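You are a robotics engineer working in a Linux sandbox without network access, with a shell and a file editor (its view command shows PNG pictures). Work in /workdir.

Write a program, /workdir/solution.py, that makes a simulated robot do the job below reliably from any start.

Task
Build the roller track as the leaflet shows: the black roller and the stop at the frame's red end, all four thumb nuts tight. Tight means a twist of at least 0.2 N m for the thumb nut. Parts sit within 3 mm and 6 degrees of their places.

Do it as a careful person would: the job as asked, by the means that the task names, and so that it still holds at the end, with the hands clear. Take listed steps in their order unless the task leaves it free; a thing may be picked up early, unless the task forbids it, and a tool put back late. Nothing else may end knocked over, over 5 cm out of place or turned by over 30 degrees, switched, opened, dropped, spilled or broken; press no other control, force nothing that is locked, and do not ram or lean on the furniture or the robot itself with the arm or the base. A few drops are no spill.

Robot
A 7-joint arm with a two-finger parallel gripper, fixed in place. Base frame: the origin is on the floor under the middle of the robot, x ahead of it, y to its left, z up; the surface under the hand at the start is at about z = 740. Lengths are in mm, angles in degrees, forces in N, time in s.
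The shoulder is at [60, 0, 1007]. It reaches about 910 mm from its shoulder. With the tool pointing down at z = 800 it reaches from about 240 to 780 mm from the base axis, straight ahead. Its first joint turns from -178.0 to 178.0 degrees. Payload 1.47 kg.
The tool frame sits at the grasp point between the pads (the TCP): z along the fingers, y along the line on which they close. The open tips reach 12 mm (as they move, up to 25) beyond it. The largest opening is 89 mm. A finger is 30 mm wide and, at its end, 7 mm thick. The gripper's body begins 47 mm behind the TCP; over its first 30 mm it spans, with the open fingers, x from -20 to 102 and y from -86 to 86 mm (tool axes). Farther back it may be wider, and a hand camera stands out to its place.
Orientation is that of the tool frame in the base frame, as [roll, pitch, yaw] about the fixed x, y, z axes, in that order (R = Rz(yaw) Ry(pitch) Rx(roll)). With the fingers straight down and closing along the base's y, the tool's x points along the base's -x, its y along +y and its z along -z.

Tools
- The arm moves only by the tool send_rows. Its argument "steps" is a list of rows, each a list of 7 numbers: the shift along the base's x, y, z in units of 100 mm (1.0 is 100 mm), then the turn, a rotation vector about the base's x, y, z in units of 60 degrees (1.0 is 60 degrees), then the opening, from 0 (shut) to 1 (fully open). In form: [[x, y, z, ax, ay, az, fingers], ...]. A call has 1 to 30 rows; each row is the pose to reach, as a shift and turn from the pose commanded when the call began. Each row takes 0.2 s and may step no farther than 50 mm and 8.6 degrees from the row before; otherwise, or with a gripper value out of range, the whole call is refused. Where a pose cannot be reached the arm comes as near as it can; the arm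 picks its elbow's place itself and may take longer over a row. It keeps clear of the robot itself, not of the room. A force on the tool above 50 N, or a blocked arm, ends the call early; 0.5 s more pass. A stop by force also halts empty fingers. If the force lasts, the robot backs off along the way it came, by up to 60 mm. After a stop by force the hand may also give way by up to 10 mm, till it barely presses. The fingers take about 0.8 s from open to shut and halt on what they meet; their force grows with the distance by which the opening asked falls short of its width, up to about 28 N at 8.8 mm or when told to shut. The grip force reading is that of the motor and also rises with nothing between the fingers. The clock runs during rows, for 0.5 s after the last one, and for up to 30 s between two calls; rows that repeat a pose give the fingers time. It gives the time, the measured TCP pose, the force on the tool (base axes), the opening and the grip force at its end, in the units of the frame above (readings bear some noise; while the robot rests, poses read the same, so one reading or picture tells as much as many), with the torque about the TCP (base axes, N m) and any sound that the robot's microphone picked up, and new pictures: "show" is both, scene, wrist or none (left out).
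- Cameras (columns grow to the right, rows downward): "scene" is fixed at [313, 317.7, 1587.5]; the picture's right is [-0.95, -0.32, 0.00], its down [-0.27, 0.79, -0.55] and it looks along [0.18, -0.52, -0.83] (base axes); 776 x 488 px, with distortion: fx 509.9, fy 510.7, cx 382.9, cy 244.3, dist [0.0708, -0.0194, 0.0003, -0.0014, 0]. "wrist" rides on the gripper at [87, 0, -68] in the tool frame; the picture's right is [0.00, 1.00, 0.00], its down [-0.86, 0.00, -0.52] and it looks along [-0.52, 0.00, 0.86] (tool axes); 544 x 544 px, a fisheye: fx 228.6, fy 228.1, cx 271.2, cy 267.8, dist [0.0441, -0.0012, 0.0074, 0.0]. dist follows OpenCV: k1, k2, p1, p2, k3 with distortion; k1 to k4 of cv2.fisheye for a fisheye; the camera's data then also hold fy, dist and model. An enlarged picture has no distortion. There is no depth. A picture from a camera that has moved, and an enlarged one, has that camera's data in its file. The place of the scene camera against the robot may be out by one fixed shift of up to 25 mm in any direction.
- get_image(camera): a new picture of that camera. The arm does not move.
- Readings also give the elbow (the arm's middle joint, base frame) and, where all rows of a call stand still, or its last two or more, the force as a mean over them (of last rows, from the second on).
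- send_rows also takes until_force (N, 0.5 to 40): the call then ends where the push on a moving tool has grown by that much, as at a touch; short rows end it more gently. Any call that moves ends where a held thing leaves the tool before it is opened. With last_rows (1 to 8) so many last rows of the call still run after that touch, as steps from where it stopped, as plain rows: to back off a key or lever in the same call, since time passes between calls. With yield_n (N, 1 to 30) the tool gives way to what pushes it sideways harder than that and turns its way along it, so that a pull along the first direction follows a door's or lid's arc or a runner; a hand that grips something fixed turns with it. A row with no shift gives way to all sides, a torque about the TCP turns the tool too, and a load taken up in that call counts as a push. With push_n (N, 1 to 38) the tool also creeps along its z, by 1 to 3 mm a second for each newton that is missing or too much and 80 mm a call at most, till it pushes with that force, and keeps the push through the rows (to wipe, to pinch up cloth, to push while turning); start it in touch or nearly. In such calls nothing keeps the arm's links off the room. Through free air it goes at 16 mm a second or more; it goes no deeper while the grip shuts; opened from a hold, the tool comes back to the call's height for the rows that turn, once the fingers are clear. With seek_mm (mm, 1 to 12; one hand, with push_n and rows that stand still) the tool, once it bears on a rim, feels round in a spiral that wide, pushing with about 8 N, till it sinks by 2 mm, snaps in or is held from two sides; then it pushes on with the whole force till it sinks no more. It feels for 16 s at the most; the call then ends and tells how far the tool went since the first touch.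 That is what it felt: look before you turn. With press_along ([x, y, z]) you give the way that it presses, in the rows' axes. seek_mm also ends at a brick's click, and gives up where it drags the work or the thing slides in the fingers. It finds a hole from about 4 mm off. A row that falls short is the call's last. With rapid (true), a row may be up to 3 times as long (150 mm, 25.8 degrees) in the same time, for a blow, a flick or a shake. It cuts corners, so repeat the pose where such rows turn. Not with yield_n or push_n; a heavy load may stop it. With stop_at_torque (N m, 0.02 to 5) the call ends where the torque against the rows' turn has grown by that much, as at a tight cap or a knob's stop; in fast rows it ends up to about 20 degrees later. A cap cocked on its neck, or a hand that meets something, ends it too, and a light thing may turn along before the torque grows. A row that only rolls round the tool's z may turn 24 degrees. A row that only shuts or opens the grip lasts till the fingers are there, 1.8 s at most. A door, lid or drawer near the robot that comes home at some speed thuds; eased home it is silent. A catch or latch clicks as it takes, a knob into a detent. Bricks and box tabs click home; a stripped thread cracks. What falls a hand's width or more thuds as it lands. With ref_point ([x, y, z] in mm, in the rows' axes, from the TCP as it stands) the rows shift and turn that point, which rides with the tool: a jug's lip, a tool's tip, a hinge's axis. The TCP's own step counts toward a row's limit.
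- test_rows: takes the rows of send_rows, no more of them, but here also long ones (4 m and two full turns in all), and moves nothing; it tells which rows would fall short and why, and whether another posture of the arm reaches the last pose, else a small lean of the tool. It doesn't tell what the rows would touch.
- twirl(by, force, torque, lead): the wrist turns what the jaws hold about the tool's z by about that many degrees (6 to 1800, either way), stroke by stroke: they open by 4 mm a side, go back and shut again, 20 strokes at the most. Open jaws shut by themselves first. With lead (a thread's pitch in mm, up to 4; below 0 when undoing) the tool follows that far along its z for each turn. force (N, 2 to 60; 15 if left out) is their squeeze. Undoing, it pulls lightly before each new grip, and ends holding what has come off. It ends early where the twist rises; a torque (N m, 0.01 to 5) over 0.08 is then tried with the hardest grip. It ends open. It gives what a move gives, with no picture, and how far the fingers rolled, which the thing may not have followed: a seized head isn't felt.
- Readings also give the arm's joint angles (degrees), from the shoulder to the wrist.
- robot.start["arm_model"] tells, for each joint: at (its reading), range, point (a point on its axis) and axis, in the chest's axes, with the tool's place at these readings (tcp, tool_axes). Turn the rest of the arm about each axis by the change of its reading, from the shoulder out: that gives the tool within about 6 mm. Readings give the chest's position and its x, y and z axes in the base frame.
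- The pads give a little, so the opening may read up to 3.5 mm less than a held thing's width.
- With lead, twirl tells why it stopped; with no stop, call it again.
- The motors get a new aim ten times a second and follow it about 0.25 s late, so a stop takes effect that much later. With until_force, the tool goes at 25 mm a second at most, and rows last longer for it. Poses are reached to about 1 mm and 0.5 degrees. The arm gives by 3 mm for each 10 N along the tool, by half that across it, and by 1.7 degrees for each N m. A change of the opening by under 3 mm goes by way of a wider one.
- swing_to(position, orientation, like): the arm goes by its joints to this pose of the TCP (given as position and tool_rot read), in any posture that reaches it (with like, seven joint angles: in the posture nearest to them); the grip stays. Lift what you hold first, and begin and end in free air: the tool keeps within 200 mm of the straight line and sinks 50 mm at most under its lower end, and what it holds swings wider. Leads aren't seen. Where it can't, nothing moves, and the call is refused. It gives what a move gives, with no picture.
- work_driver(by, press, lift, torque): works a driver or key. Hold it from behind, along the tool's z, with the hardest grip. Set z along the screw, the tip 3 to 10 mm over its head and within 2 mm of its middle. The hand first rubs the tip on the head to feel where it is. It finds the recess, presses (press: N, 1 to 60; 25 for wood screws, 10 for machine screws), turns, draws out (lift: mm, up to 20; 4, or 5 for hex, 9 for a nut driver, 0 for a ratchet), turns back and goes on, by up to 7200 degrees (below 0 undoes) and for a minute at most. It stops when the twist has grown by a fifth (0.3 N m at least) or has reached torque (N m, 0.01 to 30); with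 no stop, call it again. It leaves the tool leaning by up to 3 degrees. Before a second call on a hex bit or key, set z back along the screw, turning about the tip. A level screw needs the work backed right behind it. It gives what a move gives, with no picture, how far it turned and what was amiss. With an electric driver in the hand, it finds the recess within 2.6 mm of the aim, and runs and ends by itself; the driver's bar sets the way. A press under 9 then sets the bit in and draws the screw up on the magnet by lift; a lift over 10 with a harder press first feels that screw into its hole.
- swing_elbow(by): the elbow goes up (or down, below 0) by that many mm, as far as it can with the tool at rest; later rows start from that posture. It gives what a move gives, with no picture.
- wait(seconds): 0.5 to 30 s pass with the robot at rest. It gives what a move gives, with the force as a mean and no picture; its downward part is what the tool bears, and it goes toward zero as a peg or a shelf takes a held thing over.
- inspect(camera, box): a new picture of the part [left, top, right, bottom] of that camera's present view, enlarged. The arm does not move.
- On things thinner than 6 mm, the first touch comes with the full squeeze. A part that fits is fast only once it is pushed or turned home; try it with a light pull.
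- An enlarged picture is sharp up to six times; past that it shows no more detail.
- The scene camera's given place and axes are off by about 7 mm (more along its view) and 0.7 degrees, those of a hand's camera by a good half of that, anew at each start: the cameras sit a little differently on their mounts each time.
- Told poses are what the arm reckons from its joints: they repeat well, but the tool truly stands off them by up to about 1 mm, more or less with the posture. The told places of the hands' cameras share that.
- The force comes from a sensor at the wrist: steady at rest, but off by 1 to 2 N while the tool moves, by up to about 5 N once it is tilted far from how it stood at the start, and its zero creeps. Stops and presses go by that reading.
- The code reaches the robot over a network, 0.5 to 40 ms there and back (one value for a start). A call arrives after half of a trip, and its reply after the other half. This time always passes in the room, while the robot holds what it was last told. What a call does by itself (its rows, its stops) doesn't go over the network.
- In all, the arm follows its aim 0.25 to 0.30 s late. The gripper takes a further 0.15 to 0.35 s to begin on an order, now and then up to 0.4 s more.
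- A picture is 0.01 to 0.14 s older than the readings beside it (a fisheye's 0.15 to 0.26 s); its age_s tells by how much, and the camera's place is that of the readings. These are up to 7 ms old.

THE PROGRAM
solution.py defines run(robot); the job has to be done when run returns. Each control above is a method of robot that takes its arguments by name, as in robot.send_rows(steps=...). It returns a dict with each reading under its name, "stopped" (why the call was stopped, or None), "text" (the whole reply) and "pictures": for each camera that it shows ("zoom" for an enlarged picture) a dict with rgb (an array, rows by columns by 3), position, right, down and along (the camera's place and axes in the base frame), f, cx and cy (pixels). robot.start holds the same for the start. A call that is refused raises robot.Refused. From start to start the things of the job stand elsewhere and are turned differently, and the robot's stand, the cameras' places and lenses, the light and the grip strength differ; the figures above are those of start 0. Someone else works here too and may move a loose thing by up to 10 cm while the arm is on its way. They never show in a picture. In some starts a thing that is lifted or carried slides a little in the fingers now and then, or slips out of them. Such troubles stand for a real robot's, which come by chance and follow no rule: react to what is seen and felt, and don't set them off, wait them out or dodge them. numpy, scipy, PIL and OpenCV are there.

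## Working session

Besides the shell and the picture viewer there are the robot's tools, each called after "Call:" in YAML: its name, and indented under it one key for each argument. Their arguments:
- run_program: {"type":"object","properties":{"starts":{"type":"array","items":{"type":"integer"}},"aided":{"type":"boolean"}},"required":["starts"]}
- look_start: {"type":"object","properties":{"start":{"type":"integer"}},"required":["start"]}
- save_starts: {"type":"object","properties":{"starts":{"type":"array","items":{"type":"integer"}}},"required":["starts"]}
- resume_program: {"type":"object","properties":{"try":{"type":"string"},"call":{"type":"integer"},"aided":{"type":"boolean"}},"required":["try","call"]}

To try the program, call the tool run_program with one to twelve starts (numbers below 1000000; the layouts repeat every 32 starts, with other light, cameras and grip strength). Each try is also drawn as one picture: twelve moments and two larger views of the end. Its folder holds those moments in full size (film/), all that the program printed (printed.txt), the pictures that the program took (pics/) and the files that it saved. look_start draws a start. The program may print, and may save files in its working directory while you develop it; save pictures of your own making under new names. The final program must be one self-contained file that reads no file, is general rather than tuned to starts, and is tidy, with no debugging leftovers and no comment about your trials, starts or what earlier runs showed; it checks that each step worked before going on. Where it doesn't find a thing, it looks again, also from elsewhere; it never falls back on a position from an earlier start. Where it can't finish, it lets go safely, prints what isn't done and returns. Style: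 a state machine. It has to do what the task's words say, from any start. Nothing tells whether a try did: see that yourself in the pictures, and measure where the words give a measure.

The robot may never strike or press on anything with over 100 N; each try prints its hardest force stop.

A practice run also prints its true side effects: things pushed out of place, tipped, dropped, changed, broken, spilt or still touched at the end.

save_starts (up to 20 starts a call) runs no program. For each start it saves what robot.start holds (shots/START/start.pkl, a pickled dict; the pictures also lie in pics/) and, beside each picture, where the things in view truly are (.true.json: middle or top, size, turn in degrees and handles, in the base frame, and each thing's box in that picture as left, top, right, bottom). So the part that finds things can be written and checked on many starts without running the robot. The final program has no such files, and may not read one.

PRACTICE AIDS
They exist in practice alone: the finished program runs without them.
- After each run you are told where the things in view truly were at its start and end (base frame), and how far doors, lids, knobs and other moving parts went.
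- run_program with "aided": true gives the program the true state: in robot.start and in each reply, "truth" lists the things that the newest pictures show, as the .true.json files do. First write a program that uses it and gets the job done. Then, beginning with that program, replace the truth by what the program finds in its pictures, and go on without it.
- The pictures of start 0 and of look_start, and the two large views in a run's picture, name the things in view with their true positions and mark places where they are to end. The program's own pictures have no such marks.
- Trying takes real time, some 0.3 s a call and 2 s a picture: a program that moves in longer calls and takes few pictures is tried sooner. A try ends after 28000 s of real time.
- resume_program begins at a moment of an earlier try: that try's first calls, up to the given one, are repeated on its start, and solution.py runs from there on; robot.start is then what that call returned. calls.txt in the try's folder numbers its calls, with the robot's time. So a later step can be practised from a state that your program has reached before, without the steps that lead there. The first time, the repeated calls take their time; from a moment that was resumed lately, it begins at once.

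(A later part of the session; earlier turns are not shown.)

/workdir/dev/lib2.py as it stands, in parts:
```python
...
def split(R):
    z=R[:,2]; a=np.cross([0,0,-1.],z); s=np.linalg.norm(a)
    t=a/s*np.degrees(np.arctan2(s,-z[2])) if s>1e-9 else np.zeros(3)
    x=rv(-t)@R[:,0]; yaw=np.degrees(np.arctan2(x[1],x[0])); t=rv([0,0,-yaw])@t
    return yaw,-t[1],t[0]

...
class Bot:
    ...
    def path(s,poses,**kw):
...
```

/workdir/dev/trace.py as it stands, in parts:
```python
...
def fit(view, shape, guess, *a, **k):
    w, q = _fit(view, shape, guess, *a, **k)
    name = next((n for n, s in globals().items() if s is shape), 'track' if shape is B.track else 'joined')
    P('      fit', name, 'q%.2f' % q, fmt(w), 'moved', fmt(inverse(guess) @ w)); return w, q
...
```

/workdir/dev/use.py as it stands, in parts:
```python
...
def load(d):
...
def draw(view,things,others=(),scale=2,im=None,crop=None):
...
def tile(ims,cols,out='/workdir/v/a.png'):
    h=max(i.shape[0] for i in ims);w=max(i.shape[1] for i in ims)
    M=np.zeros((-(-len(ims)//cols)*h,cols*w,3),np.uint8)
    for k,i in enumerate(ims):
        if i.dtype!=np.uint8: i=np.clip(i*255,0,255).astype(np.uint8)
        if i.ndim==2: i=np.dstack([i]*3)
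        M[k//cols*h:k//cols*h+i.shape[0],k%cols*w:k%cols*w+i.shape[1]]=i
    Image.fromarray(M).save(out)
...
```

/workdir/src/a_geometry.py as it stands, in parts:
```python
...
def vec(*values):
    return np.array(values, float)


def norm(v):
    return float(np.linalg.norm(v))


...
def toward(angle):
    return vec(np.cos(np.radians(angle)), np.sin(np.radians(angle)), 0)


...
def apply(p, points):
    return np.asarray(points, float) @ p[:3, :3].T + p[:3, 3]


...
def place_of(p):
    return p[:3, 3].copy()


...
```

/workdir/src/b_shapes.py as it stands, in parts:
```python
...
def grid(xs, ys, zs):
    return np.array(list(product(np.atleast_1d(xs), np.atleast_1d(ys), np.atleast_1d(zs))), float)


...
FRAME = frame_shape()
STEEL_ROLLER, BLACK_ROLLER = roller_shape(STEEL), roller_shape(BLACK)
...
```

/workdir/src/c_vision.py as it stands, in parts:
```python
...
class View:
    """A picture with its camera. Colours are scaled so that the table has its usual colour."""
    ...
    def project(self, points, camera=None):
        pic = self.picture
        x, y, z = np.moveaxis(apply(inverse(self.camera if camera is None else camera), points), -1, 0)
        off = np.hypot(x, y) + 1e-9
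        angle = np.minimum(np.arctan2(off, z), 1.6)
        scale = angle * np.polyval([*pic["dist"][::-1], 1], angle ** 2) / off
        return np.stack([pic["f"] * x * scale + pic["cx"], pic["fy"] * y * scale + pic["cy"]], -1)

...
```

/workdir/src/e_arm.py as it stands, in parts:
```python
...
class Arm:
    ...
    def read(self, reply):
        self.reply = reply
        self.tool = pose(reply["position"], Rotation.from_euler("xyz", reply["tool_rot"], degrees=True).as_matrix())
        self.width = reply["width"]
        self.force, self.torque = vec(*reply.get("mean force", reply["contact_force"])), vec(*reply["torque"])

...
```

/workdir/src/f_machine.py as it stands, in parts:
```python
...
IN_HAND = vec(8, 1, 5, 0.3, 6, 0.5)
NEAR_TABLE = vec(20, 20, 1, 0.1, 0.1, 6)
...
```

View /workdir/start0/pics/000_scene.png

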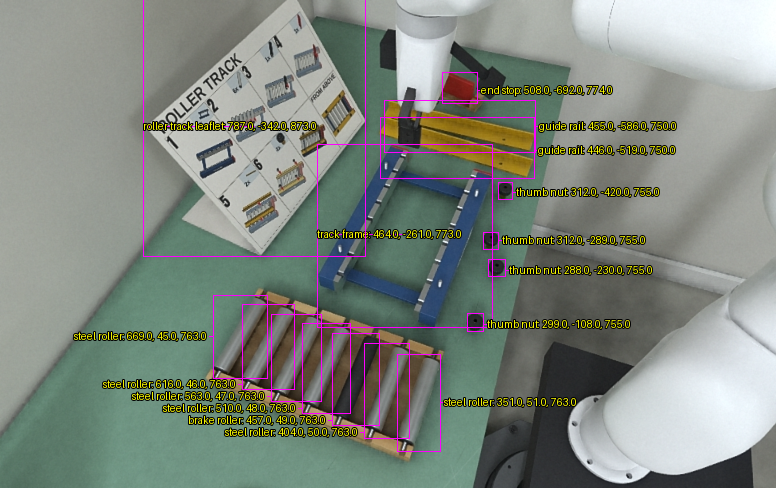

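```bash
cd /workdir; ls runs/013_start3 runs/013_start3/pics runs/013_start3/film; cat runs/013_start3/log.txt | cut -c1-230 | head -150
```

```text
runs/013_start3:
calls.txt
film
film.png
log.txt
looks.pkl
pics
printed.txt
solution.py

runs/013_start3/film:
00_0s.png
01_14s.png
02_31s.png
03_50s.png
04_62s.png
05_76s.png
06_87s.png
07_102s.png
08_116s.png
09_138s.png
10_159s.png
11_174s.png

runs/013_start3/pics:
000_scene.json
000_scene.png
000_wrist.json
000_wrist.png
004_wrist.json
004_wrist.png
007_wrist.json
007_wrist.png
009_wrist.json
009_wrist.png
012_wrist.json
012_wrist.png
014_wrist.json
014_wrist.png
017_wrist.json
017_wrist.png
019_wrist.json
019_wrist.png
022_wrist.json
022_wrist.png
024_wrist.json
024_wrist.png
026_wrist.json
026_wrist.png
029_wrist.json
029_wrist.png
036_wrist.json
036_wrist.png
041_wrist.json
041_wrist.png
043_wrist.json
043_wrist.png
048_wrist.json
048_wrist.png
053_wrist.json
053_wrist.png
055_wrist.json
055_wrist.png
061_wrist.json
061_wrist.png
064_wrist.json
064_wrist.png
071_wrist.json
071_wrist.png
074_wrist.json
074_wrist.png
078_wrist.json
078_wrist.png
084_wrist.json
084_wrist.png
087_wrist.json
087_wrist.png
089_wrist.json
089_wrist.png
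091_wrist.json
091_wrist.png
094_wrist.json
094_wrist.png
099_wrist.json
099_wrist.png
102_wrist.json
102_wrist.png
104_wrist.json
104_wrist.png
113_wrist.json
113_wrist.png
115_wrist.json
115_wrist.png
118_wrist.json
118_wrist.png
126_wrist.json
126_wrist.png
128_wrist.json
128_wrist.png
131_wrist.json
131_wrist.png
133_wrist.json
133_wrist.png
135_wrist.json
135_wrist.png
== find_frame |  
  #1 t1.3 n3  [  19.9  479.9 1110.2] [179.9  -0.2  -0.1] e [ 0.3 -0.2  0.2] F [0.4 0.  0.3] T [0.   0.06 0.01] w 88.8 0.0 q [ 93   1   2  92   0  87 -85] S535  
  #3 t4.6 n1  [ 342.6  282.8 1129.8] [45.2 24.9  0. ] e [-0.2 -0.  -0.2] F [-0.3 -0.   0.1] T [ 0.   -0.02 -0.01] w 88.8 0.2 q [ 14 -38  22 129  20  62 -16] S388  
  #4 LOOK 0
== calibrate |  
  #5 t7.2 n8  [388.8 468.4 939.9] [90.1 25.2  0.2] e [-0.1 -0.5 -0.1] F [ 0.2  0.4 -0.1] T [0.   0.03 0.01] w 88.8 0.1 q [ 24  10  28 118  19  35 -53] S439  
  #6 LOOK 1
  #7 t10.8 n13  [328.8 469.  900. ] [169.9  -0.   -0. ] e [-0.1  0.1  0. ] F [ 0.2 -0.1  0.1] T [0.   0.05 0.01] w 88.8 0.0 q [  30   20   34  106  -13   58 -101] S485  
  #8 LOOK 2
  #9 t14.4 n13  [258.8 508.8 890.3] [90.2  0.1  0.3] e [-0.1 -0.1  0.3] F [ 0.3 -0.2  0.1] T [0.03 0.02 0.  ] w 88.8 0.0 q [ 47  20  24 106 -10  56 -15] S488  
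  #10 LOOK 3
  #11 t17.0 n8  [519.1 508.3 889.9] [90.  -0.   0.1] e [ 0.2 -0.6 -0.1] F [ 0.6 -0.1  0.2] T [ 0.01  0.01 -0.01] w 88.8 0.1 q [ 39  51  17  55 -14  75 -36] S623  
  #12 LOOK 4
  #13 t20.6 n13  [449.5 469.  900. ] [10.1 -0.1  0.1] e [0.6 0.1 0. ] F [ 0.1 -0.2  0.2] T [0.   0.02 0.01] w 88.8 0.1 q [46 30  6 87 -3 63 42] S552  
  #14 LOOK 5
      fit FRAME q0.72 (386.5 508.6 740.0 | -0.00 0.00 1.42) moved (1.6 -0.3 -0.0 | -0.00 0.00 1.42)
      fit FRAME q0.75 (387.1 508.6 740.0 | 0.00 -0.00 -178.58) moved (-2.2 0.3 -0.0 | 0.00 -0.00 1.42)
      cal [ 0.53 -0.24 -1.66 -0.4   0.03  0.19] (387.5 507.5 740.0 | 0.00 -0.00 -178.86) 0.8193258426966292
== survey |  
  #15 t23.9 n9  [ 338.1  431.8 1130.2] [57.1 25.  -0.1] e [-0.6 -0.   0.2] F [-0.5 -0.3  0.4] T [-0.03 -0.01 -0.01] w 88.8 0.1 q [ 47 -12   9 112   3  55  -2] S464  
  #16 LOOK 6
      fit joined q0.74 (35.3 538.2 740.0 | -0.00 0.00 177.10) moved (10.7 -46.2 -0.0 | -0.00 0.00 0.10)
      fit joined q0.61 (38.0 591.2 740.0 | 0.00 -0.00 -2.87) moved (-9.5 47.8 -0.0 | 0.00 -0.00 -2.87)
      fit joined q0.06 (702.9 429.5 740.0 | 0.00 -0.00 -172.95) moved (-48.3 15.4 -0.0 | 0.00 -0.00 10.05)
      fit joined q0.80 (762.7 528.8 740.0 | -0.00 0.00 97.44) moved (-5.5 -26.7 -0.0 | -0.00 0.00 1.44)
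      fit joined q0.81 (762.7 528.8 740.0 | -0.00 0.00 97.43) moved (-2.5 1.1 -0.0 | -0.00 0.00 1.43)
      fit joined q0.81 (762.7 528.8 740.0 | -0.00 0.00 97.43) moved (20.2 -34.7 -0.0 | -0.00 0.00 -1.57)
      fit RAIL q0.87 (623.9 428.7 740.0 | 0.00 0.00 87.52) moved (-2.1 4.5 -0.0 | 0.00 0.00 0.52)
      fit RAIL q0.59 (589.7 430.1 740.0 | 0.00 0.00 -92.56) moved (2.5 -4.7 -0.0 | 0.00 0.00 0.44)
      fit RAIL q0.92 (706.1 487.8 740.0 | 0.00 -0.00 90.32) moved (0.4 2.4 0.0 | 0.00 -0.00 0.32)
      fit RAIL q0.64 (672.2 487.7 740.0 | 0.00 -0.00 -89.68) moved (-0.3 -2.4 -0.0 | 0.00 -0.00 0.32)
      fit RAIL q0.87 (623.9 428.7 740.0 | 0.00 0.00 87.52) moved (26.1 2.0 -0.0 | 0.00 0.00 0.52)
      fit RAIL q0.59 (589.7 430.1 740.0 | 0.00 0.00 -92.56) moved (-25.7 -2.2 -0.0 | 0.00 0.00 0.44)
      fit RAIL q0.87 (623.9 428.7 740.0 | 0.00 0.00 87.52) moved (-30.0 3.0 -0.0 | 0.00 0.00 0.52)
      fit RAIL q0.59 (589.7 430.1 740.0 | 0.00 0.00 -92.56) moved (30.4 -3.2 -0.0 | 0.00 0.00 0.44)
      fit NUT q1.00 (315.2 307.8 740.0 | 0.00 -0.00 -0.02) moved (-0.3 0.3 0.0 | 0.00 -0.00 -0.02)
      fit NUT q1.00 (507.3 354.8 740.0 | 0.00 -0.00 -0.02) moved (-0.2 -0.6 0.0 | 0.00 -0.00 -0.02)
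      fit NUT q0.98 (459.0 338.9 740.0 | 0.00 -0.00 -0.01) moved (-0.5 -0.5 0.0 | 0.00 -0.00 -0.01)
      fit NUT q1.00 (406.3 330.2 740.0 | -0.00 0.00 -0.01) moved (-1.2 -1.3 0.0 | -0.00 0.00 -0.01)
      fit NUT q0.55 (419.9 806.5 740.0 | -0.00 0.00 0.01) moved (0.4 -4.9 -0.0 | -0.00 0.00 0.01)
      fit NUT q0.38 (632.3 751.0 740.0 | 0.00 0.00 -0.00) moved (4.7 -4.5 0.0 | 0.00 0.00 -0.00)
      fit NUT q0.29 (152.2 237.4 740.0 | -0.00 0.00 -0.00) moved (0.6 -2.0 0.0 | -0.00 0.00 -0.00)
      fit NUT q0.34 (318.2 799.0 740.0 | -0.00 0.00 0.00) moved (-5.3 7.5 -0.0 | -0.00 0.00 0.00)
== approach | steel roller in slot 1 
  #17 t30.9 n18  [ 32.1 485.1 838.3] [177.2   0.2   0.2] e [-0.5 -0.1  0.4] F [ 0.1  0.2 -0.3] T [0.03 0.05 0.01] w 40.3 0.1 q [ 74  14  20 123  -7  44 -79] S418  
  #18 LOOK 7
      fit joined q0.79 (31.5 483.6 740.0 | -0.00 0.00 177.15) moved (-2.9 1.5 0.0 | -0.00 0.00 0.15)
      fit joined q0.62 (34.1 536.3 740.0 | -0.00 0.00 177.14) moved (0.1 -15.1 0.0 | -0.00 0.00 3.14)
      fit joined q0.65 (28.8 430.6 740.0 | -0.00 -0.00 177.17) moved (-1.7 14.5 0.0 | -0.00 -0.00 3.17)
  #19 t33.4 n6  [ 23.5 324.  837.8] [177.1   0.2   0.2] e [-0.  -0.8 -0.1] F [ 0.2  0.3 -0.3] T [0.02 0.02 0.01] w 40.3 0.1 q [ 74 -16  24 156  10  39 -88] S263  
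  #20 LOOK 8
      fit joined q0.79 (31.4 483.5 740.0 | -0.00 0.00 177.16) moved (-4.0 1.1 0.0 | -0.00 0.00 0.16)
      fit joined q0.70 (28.8 430.5 740.0 | -0.00 0.00 177.17) moved (-2.2 18.1 0.0 | -0.00 0.00 0.17)
      fit joined q0.80 (34.1 536.4 740.0 | 0.00 0.00 177.17) moved (-1.3 -23.7 0.0 | 0.00 0.00 0.17)
  #21 t35.5 n4  [ 25.5 377.6 838.1] [177.2   0.2   0.2] e [-0.7  0.   0.2] F [ 0.1  0.4 -0.2] T [ 0.01 -0.01  0.01] w 40.3 0.1 q [ 71  -5  25 146   4  39 -85] S314  
  #22 LOOK 9
      fit joined q0.71 (31.4 482.9 740.0 | -0.00 -0.00 177.17) moved (-5.2 -1.6 0.0 | -0.00 -0.00 0.17)
      fit joined q0.64 (28.8 429.9 740.0 | -0.00 -0.00 177.18) moved (-3.0 3.4 0.0 | -0.00 -0.00 3.18)
      fit joined q0.67 (34.0 535.7 740.0 | 0.00 -0.00 177.18) moved (1.3 -22.1 0.0 | 0.00 -0.00 0.18)
  #23 t37.6 n4  [ 23.5 323.8 837.8] [177.1   0.2   0.2] e [-0.1 -0.3 -0.1] F [ 0.1  0.4 -0.1] T [0.02 0.   0.01] w 40.3 0.1 q [ 73 -16  25 156  11  40 -89] S262  
  #24 LOOK 10
      fit joined q0.79 (31.6 483.1 740.0 | 0.00 0.00 177.15) moved (-4.1 0.8 0.0 | 0.00 0.00 0.15)
      fit joined q0.79 (34.3 536.0 740.0 | 0.00 0.00 177.16) moved (-1.4 -24.0 0.0 | 0.00 0.00 0.16)
      fit joined q0.70 (29.0 430.1 740.0 | -0.00 0.00 177.16) moved (-2.4 17.9 0.0 | -0.00 0.00 0.16)
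== take | steel roller in slot 1 
  #25 t39.0 n1  [ 23.4 324.5 809.6] [177.2   0.2   0.2] e [-0.4  0.2 -0.3] F [-0.2 -0.1  0.4] T [ 0.02 -0.03  0.01] w 40.3 0.1 q [ 72 -11  26 157   9  33 -87] S256  
  #26 t41.0 n7 until_for=8 [ 23.7 323.6 778.2] [177.1  -0.1  -0. ] e [-0.1 -0.7  0.3] F [ 0.  -0.2  0.3] T [0.01 0.01 0.  ] w 40.3 0.1 q [ 70  -4  27 158   4  25 -84] S250  
  #27 t42.4 n1  [ 23.7 323.7 778.3] [177.2  -0.1  -0.1] e [-0.1 -0.6  0.4] F [ 0.1 -0.   0.5] T [0.05 0.09 0.01] w 27.7 27.7 q [ 70  -4  27 158   4  25 -84] S250  
  #28 t43.6 n3  [ 23.1 323.8 807.9] [177.2  -0.1  -0.1] e [-0.7 -0.5  0. ] F [ 0.3 -0.1 -1. ] T [0.01 0.04 0.  ] w 27.7 28.0 q [ 72 -11  26 158   9  32 -87] S254  
== align | steel roller in slot 1 held (0.0 0.0 14.9 | 180.00 0.00 0.00)
  #29 t48.4 n19  [541.8 510.2 821.7] [91.1  0.2 -0.2] e [ 0.3 -0.3 -0.2] F [ 0.4  0.1 -1.2] T [0.03 0.02 0.01] w 27.7 27.6 q [ 46  58   1  52  -1  69 -44] S628  
  #30 LOOK 11
      fit STEEL_ROLLER q0.96 (542.2 510.5 806.4 | -0.20 1.48 91.19) moved (0.2 -0.3 -0.5 | 0.00 1.68 0.10)
      fit FRAME q0.80 (388.0 507.5 739.9 | 0.06 0.01 -178.81) moved (-0.4 -0.0 -0.1 | 0.06 0.01 0.05)
== insert | steel roller in slot 1 held (-0.7 0.3 15.3 | -180.00 -1.68 -0.10)
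  #31 t49.6 n1  [541.7 510.  811.1] [91.1  1.5 -0. ] e [ 0.1 -0.1 -0.1] F [ 0.1  0.1 -1. ] T [-0.01 -0.03  0.  ] w 27.7 27.7 q [ 45  58   2  56  -1  66 -45] S623  
  #32 t51.3 n7 until_for=8 [541.8 510.1 803.5] [91.1  2.1  0.1] e [ 0.2  0.  12.3] F [ 0.1 -0.1 -0.8] T [0.02 0.03 0.  ] w 27.7 28.4 q [ 45  58   2  57   0  64 -45] S621 STOP stopped in row 6: the force on the tool changed by as m
== align | steel roller in slot 1 held (-0.7 0.3 15.3 | -180.00 -1.68 -0.10)
  #33 t53.1 n4  [541.4 509.7 822.4] [91.1  1.6 -0.1] e [-0.2 -0.3  0.1] F [ 0.3  0.3 -1.3] T [0.   0.02 0.  ] w 27.7 27.8 q [ 45  57   2  56  -1  67 -44] S623  
  #34 LOOK 12
      fit STEEL_ROLLER q0.92 (541.7 509.8 807.8 | -0.10 -2.10 91.25) moved (-0.6 0.1 0.7 | -0.00 -2.18 0.05)
      fit FRAME q0.78 (388.4 507.1 740.5 | -0.03 -0.01 -178.80) moved (-0.4 0.4 0.5 | -0.03 -0.01 0.01)
  #35 t54.3 n1  [542.1 510.6 821.9] [91.2 -0.7 -0.1] e [ 0.  -0.1 -0.2] F [ 0.1 -0.2 -0.8] T [0.   0.03 0.01] w 27.7 28.1 q [ 46  60   2  50  -2  71 -44] S631  
  #36 LOOK 13
      fit STEEL_ROLLER q0.95 (542.6 510.0 806.8 | -0.10 0.15 91.36) moved (-0.1 -0.2 -0.5 | 0.00 -0.05 0.01)
      fit FRAME q0.76 (388.0 507.0 739.5 | 0.00 0.01 -178.84) moved (0.4 0.0 -0.5 | 0.00 0.01 -0.04)
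== insert | steel roller in slot 1 held (0.6 0.4 15.1 | 180.00 0.55 -0.16)
  #37 t55.6 n1  [540.7 510.5 811.2] [91.2 -0.7 -0.1] e [-0.8 -0.3  0.6] F [ 0.2 -0.1 -1. ] T [0.04 0.02 0.01] w 27.7 27.7 q [ 46  60   2  51  -2  70 -43] S629  
  #38 t57.5 n7 until_for=8 [541.3 510.8 795.4] [91.1 -1.6 -0.3] e [-0.2  0.   4.8] F [-1.3 -1.7  5.6] T [-0.22  0.04  0.02] w 27.7 27.5 q [ 46  62   2  50  -3  69 -43] S631  
== align | steel roller in slot 1 held (0.6 0.4 15.1 | 180.00 0.55 -0.16)
  #39 t59.3 n4  [541.4 510.6 822.7] [91.1 -1.2 -0.1] e [-0.1 -0.1  0.6] F [ 0.3  0.2 -1.3] T [0.01 0.02 0.  ] w 27.7 28.1 q [ 46  60   2  49  -3  72 -43] S632  
  #40 LOOK 14
      fit STEEL_ROLLER q0.97 (541.7 510.0 807.3 | -0.10 0.98 91.22) moved (0.2 0.2 -0.3 | -0.00 0.33 -0.05)
      fit FRAME q0.78 (388.2 507.5 740.5 | -0.03 0.02 -178.85) moved (-0.2 -0.4 0.5 | -0.03 0.02 -0.01)
== insert | steel roller in slot 1 held (0.3 0.3 15.4 | 180.00 0.22 -0.12)
  #41 t60.5 n1  [541.5 510.6 812. ] [91.2 -0.5 -0.1] e [-0.4 -0.3 -0. ] F [ 0.2  0.  -1.1] T [0.02 0.   0.  ] w 27.7 27.5 q [ 46  60   2  51  -3  69 -43] S629  
  #42 t62.3 n7 until_for=8 [541.7 510.8 802.6] [91.2  0.  -0.1] e [-0.2 -0.1 10.6] F [ 0.2 -0.1 -0.9] T [0.01 0.04 0.  ] w 27.7 27.9 q [ 45  60   3  53  -2  68 -43] S627 STOP stopped in row 6: the force on the tool changed by as m
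== align | steel roller in slot 1 held (0.3 0.3 15.4 | 180.00 0.22 -0.12)
  #43 t64.0 n4  [542.  510.7 822.2] [91.1 -0.8 -0.1] e [ 0.1 -0.2 -0.2] F [ 0.4  0.2 -1.2] T [-0.03 -0.03  0.  ] w 27.7 27.9 q [ 46  60   3  50  -3  71 -43] S632  
  #44 LOOK 15
      fit STEEL_ROLLER q0.88 (542.5 510.2 808.6 | -0.10 -1.59 91.28) moved (-0.0 -0.2 1.8 | -0.00 -2.17 0.06)
      fit FRAME q0.78 (388.1 507.1 740.4 | 0.01 0.00 -178.80) moved (0.1 0.4 0.4 | 0.01 0.00 0.04)
  #45 t65.3 n1  [541.3 510.6 820.8] [90.9 -3.1 -0.1] e [-0.3 -0.5 -0.2] F [ 0.1 -0.3 -0.9] T [0.   0.03 0.  ] w 27.7 27.2 q [ 47  63   2  44  -4  76 -42] S638  
  #46 LOOK 16
      fit STEEL_ROLLER q0.86 (542.1 509.3 807.1 | -0.09 0.92 91.16) moved (-0.3 -0.2 -0.0 | 0.00 0.20 0.08)
      fit FRAME q0.79 (387.7 507.1 739.7 | 0.02 -0.01 -178.90) moved (0.4 -0.0 -0.3 | 0.02 -0.01 -0.10)
== insert | steel roller in slot 1 held (1.1 0.7 13.7 | 179.99 2.18 -0.26)
  #47 t66.5 n1  [541.  511.3 810. ] [90.9 -3.  -0.1] e [0.  0.2 0.6] F [ 0.1 -0.1 -1.1] T [0.05 0.01 0.01] w 27.7 28.0 q [ 47  63   2  45  -4  74 -42] S637  
  #48 t68.8 n7 until_for=8 [540.9 511.3 795.3] [91.  -3.3 -0.1] e [-0.1  0.2  5.9] F [0.7 0.4 1.1] T [-0.1   0.01  0.05] w 27.7 27.9 q [ 47  64   2  45  -4  73 -42] S637 STOP stopped in row 7: the force on the tool changed by as m
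== release | steel roller in slot 1 held (1.1 0.7 13.7 | 179.99 2.18 -0.26)
  #49 t70.0 n1  [541.3 511.  794.9] [90.7 -2.7 -0.2] e [ 0.4 -0.3 -0.4] F [0.4 0.3 0.5] T [0.01 0.01 0.  ] w 33.6 0.0 q [ 46  64   2  47  -4  72 -42] S635  
  #50 t71.3 n2  [541.1 510.6 839.9] [90.7 -2.7 -0.2] e [ 0.2 -0.7 -0.4] F [-0.  -0.2  0.7] T [0.01 0.01 0.  ] w 33.6 0.1 q [ 46  62   2  43  -4  77 -42] S639  
  #51 LOOK 17
      fit track q0.74 (387.4 507.0 739.7 | 0.00 0.01 -178.89) moved (0.3 0.0 -0.3 | 0.00 0.01 0.01)
== approach | steel roller in slot 2 
  #52 t75.8 n17  [ 26.3 376.7 837.7] [176.9   0.5   0.1] e [-0.1 -0.5 -0.2] F [ 0.2  0.5 -0.2] T [ 0.02 -0.01  0.01] w 39.5 0.1 q [ 63  -6  32 146   6  39 -86] S312  
  #53 LOOK 18
      fit joined q0.70 (31.5 483.4 740.0 | -0.00 -0.00 177.17) moved (-1.2 1.8 -0.0 | -0.00 -0.00 0.17)
      fit joined q0.62 (28.8 430.2 740.0 | 0.00 -0.00 177.17) moved (-3.2 6.7 0.0 | 0.00 -0.00 3.17)
      fit joined q0.66 (34.0 536.0 740.0 | 0.00 -0.00 177.19) moved (5.3 -18.5 0.0 | 0.00 -0.00 0.19)
== take | steel roller in slot 2 
  #54 t77.2 n1  [ 26.3 377.4 809.7] [176.9   0.5   0.1] e [ 0.1 -0.1 -0.2] F [ 0.1 -0.1  0.4] T [0.02 0.02 0.01] w 39.5 0.0 q [ 62   0  33 147   2  33 -83] S307  
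  #55 t79.1 n7 until_for=8 [ 26.3 377.4 777.4] [176.9   0.6   0.1] e [ 0.1 -0.1 -0.5] F [0.1 0.  0.4] T [0.   0.02 0.01] w 39.5 0.0 q [ 62   6  32 148  -6  27 -78] S303  
  #56 t80.5 n1  [ 26.3 377.4 777.5] [176.9   0.6   0.1] e [ 0.1 -0.1 -0.4] F [0.2 0.  0.5] T [0.04 0.05 0.03] w 27.7 27.7 q [ 62   6  32 148  -6  27 -78] S303  
  #57 t81.8 n4  [ 26.1 377.2 807.9] [176.9   0.5   0.1] e [-0.1 -0.3  0. ] F [ 0.2  0.1 -0.5] T [-0.01  0.03  0.  ] w 27.7 27.9 q [ 61   0  34 147   1  33 -83] S307  
== align | steel roller in slot 2 held (0.0 0.0 14.9 | 180.00 0.00 0.00)
  #58 t86.0 n16  [497.2 508.9 821.2] [91.   0.6 -0.2] e [-0.2 -0.3 -0.7] F [ 0.5  0.  -1.4] T [-0.03  0.04  0.  ] w 27.7 28.3 q [ 47  49   3  70  -2  61 -40] S595  
  #59 LOOK 19
      fit STEEL_ROLLER q0.93 (497.7 508.1 800.6 | -0.20 0.65 91.27) moved (-1.0 -0.4 -5.7 | 0.00 1.24 0.28)
      fit track q0.73 (387.7 507.2 740.1 | 0.01 -0.04 -178.81) moved (-0.2 -0.1 0.1 | 0.01 -0.04 0.08)
  #60 t87.2 n1  [497.6 509.6 827.5] [90.5  1.7  0.2] e [ 0.3 -0.5 -0.1] F [ 0.1 -0.  -0.8] T [ 0.02  0.01 -0.01] w 27.7 28.0 q [ 47  48   4  70  -2  61 -41] S594  
  #61 LOOK 20
      fit STEEL_ROLLER q0.93 (498.1 509.3 806.2 | 0.19 -0.57 91.02) moved (0.1 -0.2 -0.6 | -0.00 -0.12 0.24)
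      fit track q0.72 (387.7 507.2 739.8 | 0.02 -0.03 -178.85) moved (0.0 0.0 -0.2 | 0.02 -0.03 -0.05)
== insert | steel roller in slot 2 held (0.5 0.6 21.3 | -180.00 -1.13 -0.51)
  #62 t88.5 n1  [497.  509.1 816.5] [90.5  1.7  0.2] e [-0.1 -0.8 -0.5] F [ 0.2  0.1 -0.8] T [-0.01  0.04  0.  ] w 27.7 28.2 q [ 46  48   4  71  -2  60 -41] S593  
  #63 t90.4 n7 until_for=8 [497.4 509.8 800.1] [90.6  1.2  0.2] e [ 0.3 -0.1  3.1] F [-0.7 -1.3  4.5] T [-0.33  0.05  0.18] w 27.7 28.0 q [ 47  50   4  71  -2  58 -40] S594  
== align | steel roller in slot 2 held (0.5 0.6 21.3 | -180.00 -1.13 -0.51)
  #64 t92.2 n4  [497.  509.1 828.2] [90.2  1.7  0.2] e [-0.1 -0.8 -0.1] F [ 0.5  0.3 -1.3] T [0.   0.06 0.  ] w 27.7 28.0 q [ 46  48   4  70  -2  61 -40] S594  
  #65 LOOK 21
      fit STEEL_ROLLER q0.94 (497.7 509.3 809.9 | 0.19 1.02 90.74) moved (0.6 -0.2 3.0 | 0.00 1.59 0.01)
      fit track q0.72 (388.0 507.5 740.9 | -0.03 0.00 -178.87) moved (-0.3 -0.4 0.9 | -0.03 0.00 -0.02)
== insert | steel roller in slot 2 held (-0.6 0.7 18.3 | -179.98 -2.72 -0.53)
  #66 t93.4 n1  [497.7 508.9 815.3] [90.2  3.1  0.3] e [ 0.5 -0.2  0.1] F [ 0.1  0.2 -0.9] T [-0.02  0.04  0.  ] w 27.7 28.3 q [ 45  48   5  73  -2  57 -41] S588  
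  #67 t95.7 n7 until_for=8 [497.2 509.  799.4] [90.5  2.7  0.2] e [-0.  -0.1  4.2] F [ 0.2 -0.3  1.9] T [-0.13  0.07  0.  ] w 27.7 28.0 q [ 46  49   5  73  -2  56 -41] S588 STOP stopped in row 7: the force on the tool changed by a
== release | steel roller in slot 2 held (-0.6 0.7 18.3 | -179.98 -2.72 -0.53)
  #68 t96.8 n1  [497. 509. 799.] [90.1  3.3  0.1] e [-0.2  0.  -0.4] F [-0.  -0.   0.8] T [-0.01  0.04  0.02] w 33.6 0.0 q [ 45  49   5  74  -2  55 -40] S586  
  #69 t98.2 n2  [497.7 508.8 844.4] [90.1  3.3  0.1] e [ 0.5 -0.2  0. ] F [ 0.1 -0.1  0.4] T [0.01 0.04 0.  ] w 33.9 0.0 q [ 45  45   5  72  -2  60 -40] S590  
  #70 LOOK 22
      fit track q0.72 (387.4 507.1 739.8 | 0.05 -0.01 -178.88) moved (0.6 0.4 -0.2 | 0.05 -0.01 -0.01)
```

```bash
cd /workdir; cat dev/exp.py; cat dev/truth.py; cat > /tmp/c1.py <<'E'
exec(open('/workdir/dev/use.py').read())
L=pickle.load(open('/workdir/runs/013_start3/looks.pkl','rb'))
print(L[11]['truth'])
E
python3 /tmp/c1.py | cut -c1-2500
```

```text
import pickle,os,time
np.set_printoptions(precision=2,suppress=True,linewidth=250)
LOG=open('log.txt','w')
def P(*a): print(*a,file=LOG,flush=True)
START=int(os.getcwd().split('start')[-1]) if 'start' in os.getcwd() else -1
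def say(a,tag):
    l=a.reply; P(tag,'t',l['time'],place_of(a.tool),np.array(tool_angles(a.tool)),'e',place_of(a.tool)-place_of(a.aim),rotvec_of(a.tool[:3,:3]@a.aim[:3,:3].T),'F',a.force,'T',a.torque,'w',a.width,l['grip_force'],'q',np.round(l['joint angles']),(l['stopped'] or '')[:70])
PICS=[]
def pic(a,tag):
    r=a.robot.get_image(camera='wrist'); PICS.append((tag,r['pictures']['wrist'],place_of(a.tool),a.tool[:3,:3],r.get('truth'),a.width)); return r
def scene(a,Pt,half=40):
    v=View(a.robot.start['pictures']['scene'],vec(255,255,255)) if 'scene' in a.robot.start['pictures'] else SC; u,w=v.project(Pt)
    r=a.robot.inspect(camera='scene',box=[int(max(0,u-half*1.6)),int(max(0,w-half)),int(min(776,u+half*1.6)),int(min(488,w+half))])
    P('   ',[(t['name'],t['centre'],t['yaw'],t['tilt']) for t in r.get('truth',[]) if norm(np.subtract(t['centre'],Pt))<120])
def save(): pickle.dump((PICS,{}),open('log.pkl','wb'))
def things(r,name): 
    L=[]
    for t in r['truth']:
        if t['name']==name and not any(norm(np.subtract(t['centre'],u['centre']))<3 for u in L): L.append(t)
    return L
def home(a,az,r):
    a.line(pose((*a.aim[:2,3],1110),a.aim[:3,:3]))
    T=tool_pose(vec(60,0,1130)+toward(az)*r,az,25)
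    a.read(a.robot.swing_to(position=place_of(T).tolist(),orientation=Rotation.from_matrix(T[:3,:3]).as_euler('xyz',degrees=True).tolist(),like=[az,0,0,100,0,100,0])); a.aim=T
import json
def truth(s):
    T={}
    for c in ['scene','wrist']:
        for x in json.load(open(f'/workdir/shots/{s}/pics/000_{c}.true.json'))['things']: T[(x['name'],tuple(x['centre']))]=x
    D={}
    for k,x in T.items(): D.setdefault(k[0],[]).append(x)
    return D
[{'name': 'track frame', 'centre': [384.0, 507.0, 773.0], 'size': [350.0, 222.0, 66.0], 'yaw': -179.0, 'tilt': 0, 'foot_top_z': [740.0, 806.0]}, {'name': 'steel roller', 'centre': [541.0, 512.0, 807.0], 'size': [28.0, 159.0, 28.0], 'yaw': 1.0, 'tilt': 15, 'foot_top_z': [789.0, 824.0]}, {'name': 'steel roller', 'centre': [26.0, 378.0, 763.0], 'size': [28.0, 159.0, 28.0], 'yaw': 87.0, 'tilt': 15, 'foot_top_z': [746.0, 780.0]}, {'name': 'steel roller', 'centre': [31.0, 484.0, 763.0], 'size': [28.0, 159.0, 28.0], 'yaw': 87.0, 'tilt': 15, 'foot_top_z': [746.0, 780.0]}, {'name': 'steel roller', 'centre': [34.0, 537.0, 763.0], 'size': [28.0, 159.0, 28.0], 'yaw': 87.0, 'tilt': 15, 'foot_top_z': [746.0, 780.0]}, {'name': 'steel roller', 'centre': [36.0, 590.0, 763.0], 'size': [28.0, 159.0, 28.0], 'yaw': 87.0, 'tilt': 15, 'foot_top_z': [746.0, 780.0]}, {'name': 'steel roller', 'centre': [39.0, 643.0, 763.0], 'size': [28.0, 159.0, 28.0], 'yaw': 87.0, 'tilt': 15, 'foot_top_z': [746.0, 780.0]}, {'name': 'brake roller', 'centre': [28.0, 431.0, 763.0], 'size': [28.0, 159.0, 28.0], 'yaw': 87.0, 'tilt': 15, 'foot_top_z': [746.0, 780.0]}, {'name': 'end stop', 'centre': [761.0, 528.0, 774.0], 'size': [12.0, 159.0, 54.0], 'yaw': 7.0, 'tilt': 0, 'foot_top_z': [747.0, 801.0]}, {'name': 'guide rail', 'centre': [605.0, 428.0, 750.0], 'size': [344.0, 38.0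, 20.0], 'yaw': 88.0, 'tilt': 0, 'foot_top_z': [740.0, 760.0]}, {'name': 'guide rail', 'centre': [687.0, 487.0, 750.0], 'size': [344.0, 38.0, 20.0], 'yaw': 90.0, 'tilt': 0, 'foot_top_z': [740.0, 760.0]}, {'name': 'thumb nut', 'centre': [314.0, 306.0, 755.0], 'size': [27.0, 27.0, 30.0], 'yaw': -173.0, 'tilt': 0, 'foot_top_z': [740.0, 770.0]}, {'name': 'thumb nut', 'centre': [405.0, 329.0, 755.0], 'size': [27.0, 27.0, 30.0], 'yaw': -36.0, 'tilt': 0, 'foot_top_z': [740.0, 770.0]}, {'name': 'thumb nut', 'centre': [506.0, 354.0, 755.0], 'size': [27.0, 27.0, 30.0], 'yaw': -174.0, 'tilt': 0, 'foot_top_z': [740.0, 770.0]}, {'name': 'thumb nut', 'centre': [458.0, 338.0, 755.0], 'size': [27.0, 27.0, 30.0], 'yaw': -91.0, 'tilt': 0, 'foot_top_z': [740.0, 770.0]}, {'name': 'stop holder', 'centre': [761.0, 528.0, 753.0], 'size': [36.0, 174.0, 27.0], 'yaw': 7.0, 'tilt': 0, 'foot_top_z': [740.0, 767.0]}]
```

```bash
cd /workdir; cat runs/013_start3/pics/029_wrist.json; ls runs/013_start3/pics | grep -c png; cat >> dev/use.py <<'E'
import json
def looks(d):
    """Views of a traced run, each with .info (the tracer's record)."""
    L=pickle.load(open(f'/workdir/runs/{d}/looks.pkl','rb')); V=[]
    files=[f for f in sorted(glob.glob(f'/workdir/runs/{d}/pics/*_wrist.png'),key=lambda f:int(os.path.basename(f).split('_')[0])) if not f.endswith('/000_wrist.png')]
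    byn={int(os.path.basename(f).split('_')[0]):f for f in files}
    for k,l in enumerate(L):
        f=files[k] if len(files)>=len(L) else None
        if f is None: break
        p=json.load(open(f[:-3]+'json')); p['rgb']=np.array(Image.open(f).convert('RGB'))
        v=View(p,l['table'],l['mount'],l['tool'],l['width']); v.info=l; v.file=f; V.append(v)
    return V
def near(truth,name,p):
    c=[t for t in truth or [] if name in t['name']]
    return min(c,key=lambda t:norm(np.subtract(t['centre'],p))) if c else None
E
cat > /tmp/c1.py <<'E'
exec(open('/workdir/dev/use.py').read())
for d in ['013_start3','013_start16']:
  V=looks(d)
  for k,v in enumerate(V):
    i=v.info
    if i['state']!='align': continue
    g=i['tool']@i['held']
    w,q=fit(v,STEEL_ROLLER,g,IN_HAND); F,qf=fit(v,FRAME,i['frame'],NEAR_TABLE,[(STEEL_ROLLER,w)])
    tr=near(i['truth'],'roller',place_of(w)); tf=near(i['truth'],'frame',place_of(F))
    if not tr or not tf: continue
    tF=vec(*tf['centre'])-3*toward(tf['yaw'])
    R=v.tool[:3,:3]
    print(d,k,'q%.2f %.2f'%(q,qf),'roller err(tool axes)',(place_of(w)-tr['centre'])@R,'frame err',((place_of(F)-tF)@R)[:2], 'rel',((place_of(w)-tr['centre']-place_of(F)+tF)@R)[:2])
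E
python3 /tmp/c1.py
```

```text
{"position": [-62.5, 328.8, 906.0], "right": [0.048, 0.9989, -0.0044], "down": [0.8565, -0.0389, 0.5148], "along": [0.5141, -0.0285, -0.8573], "f": 228.6, "cx": 271.2, "cy": 267.8, "fy": 228.1, "dist": [0.0441, -0.0012, 0.0074, 0.0], "model": "fisheye", "age_s": 0.213}40
013_start3 11 q0.96 0.80 roller err(tool axes) [-1.53  1.15  0.64] frame err [0.31 0.87] rel [-1.84  0.29]
013_start3 12 q0.92 0.78 roller err(tool axes) [-2.22  0.65  0.17] frame err [-0.91  1.33] rel [-1.31 -0.68]
013_start3 13 q0.95 0.76 roller err(tool axes) [-2.04  0.53  0.27] frame err [0.39 0.93] rel [-2.42 -0.4 ]
013_start3 14 q0.97 0.78 roller err(tool axes) [-2.    0.67  0.75] frame err [1.06 1.17] rel [-3.07 -0.5 ]
013_start3 15 q0.88 0.78 roller err(tool axes) [-1.81  1.46 -0.53] frame err [0.45 1.06] rel [-2.26  0.41]
013_start3 16 q0.86 0.79 roller err(tool axes) [-1.7   1.03 -0.06] frame err [1.8  0.69] rel [-3.5   0.34]
013_start3 19 q0.93 0.73 roller err(tool axes) [-1.95  0.66  1.41] frame err [-0.24  0.54] rel [-1.71  0.11]
013_start3 20 q0.93 0.72 roller err(tool axes) [-1.8   1.08  2.73] frame err [-0.88  0.77] rel [-0.92  0.31]
013_start3 21 q0.94 0.72 roller err(tool axes) [-1.63  1.65 -0.94] frame err [-0.47  1.07] rel [-1.16  0.58]
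013_start16 19 q0.94 0.80 roller err(tool axes) [-0.23  0.81 -0.16] frame err [ 0.7  -0.61] rel [-0.93  1.42]
013_start16 22 q0.80 0.72 roller err(tool axes) [ 0.33 -0.52 -1.06] frame err [ 0.7  -0.55] rel [-0.37  0.03]
013_start16 23 q0.56 0.75 roller err(tool axes) [  7.6   -1.82 -25.02] frame err [-0.31 -0.23] rel [ 7.91 -1.59]
```

```bash
cd /workdir; cat > /tmp/c1.py <<'E'
exec(open('/workdir/dev/use.py').read())
ims=[]
for d,k in [('013_start3',11),('013_start16',19)]:
    v=looks(d)[k]; i=v.info
    g=i['tool']@i['held']
    w,q=fit(v,STEEL_ROLLER,g,IN_HAND); F,qf=fit(v,FRAME,i['frame'],NEAR_TABLE,[(STEEL_ROLLER,w)])
    im=draw(v,[(STEEL_ROLLER,w)],scale=1.4); im=draw(v,[(FRAME,F)],[(STEEL_ROLLER,w)],scale=1.4,im=im); ims.append(im)
    s=6
    im=draw(v,[(STEEL_ROLLER,w)],scale=s); im=draw(v,[(FRAME,F)],[(STEEL_ROLLER,w)],scale=s,im=im)
    for p in apply(w,grid((69,79,79.5),(-3,3),0)): cv2.circle(im,tuple(np.round((v.project(p)+.5)*s).astype(int).tolist()),2,(0,255,255),-1)
    for p in apply(w,grid((-69,-79,-79.5),(-3,3),0)): cv2.circle(im,tuple(np.round((v.project(p)+.5)*s).astype(int).tolist()),2,(0,255,255),-1)
    ims.append(im[110*s:237*s,208*s:335*s])
tile(ims,2)
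E
python3 /tmp/c1.py
```

```text
(no output)
```

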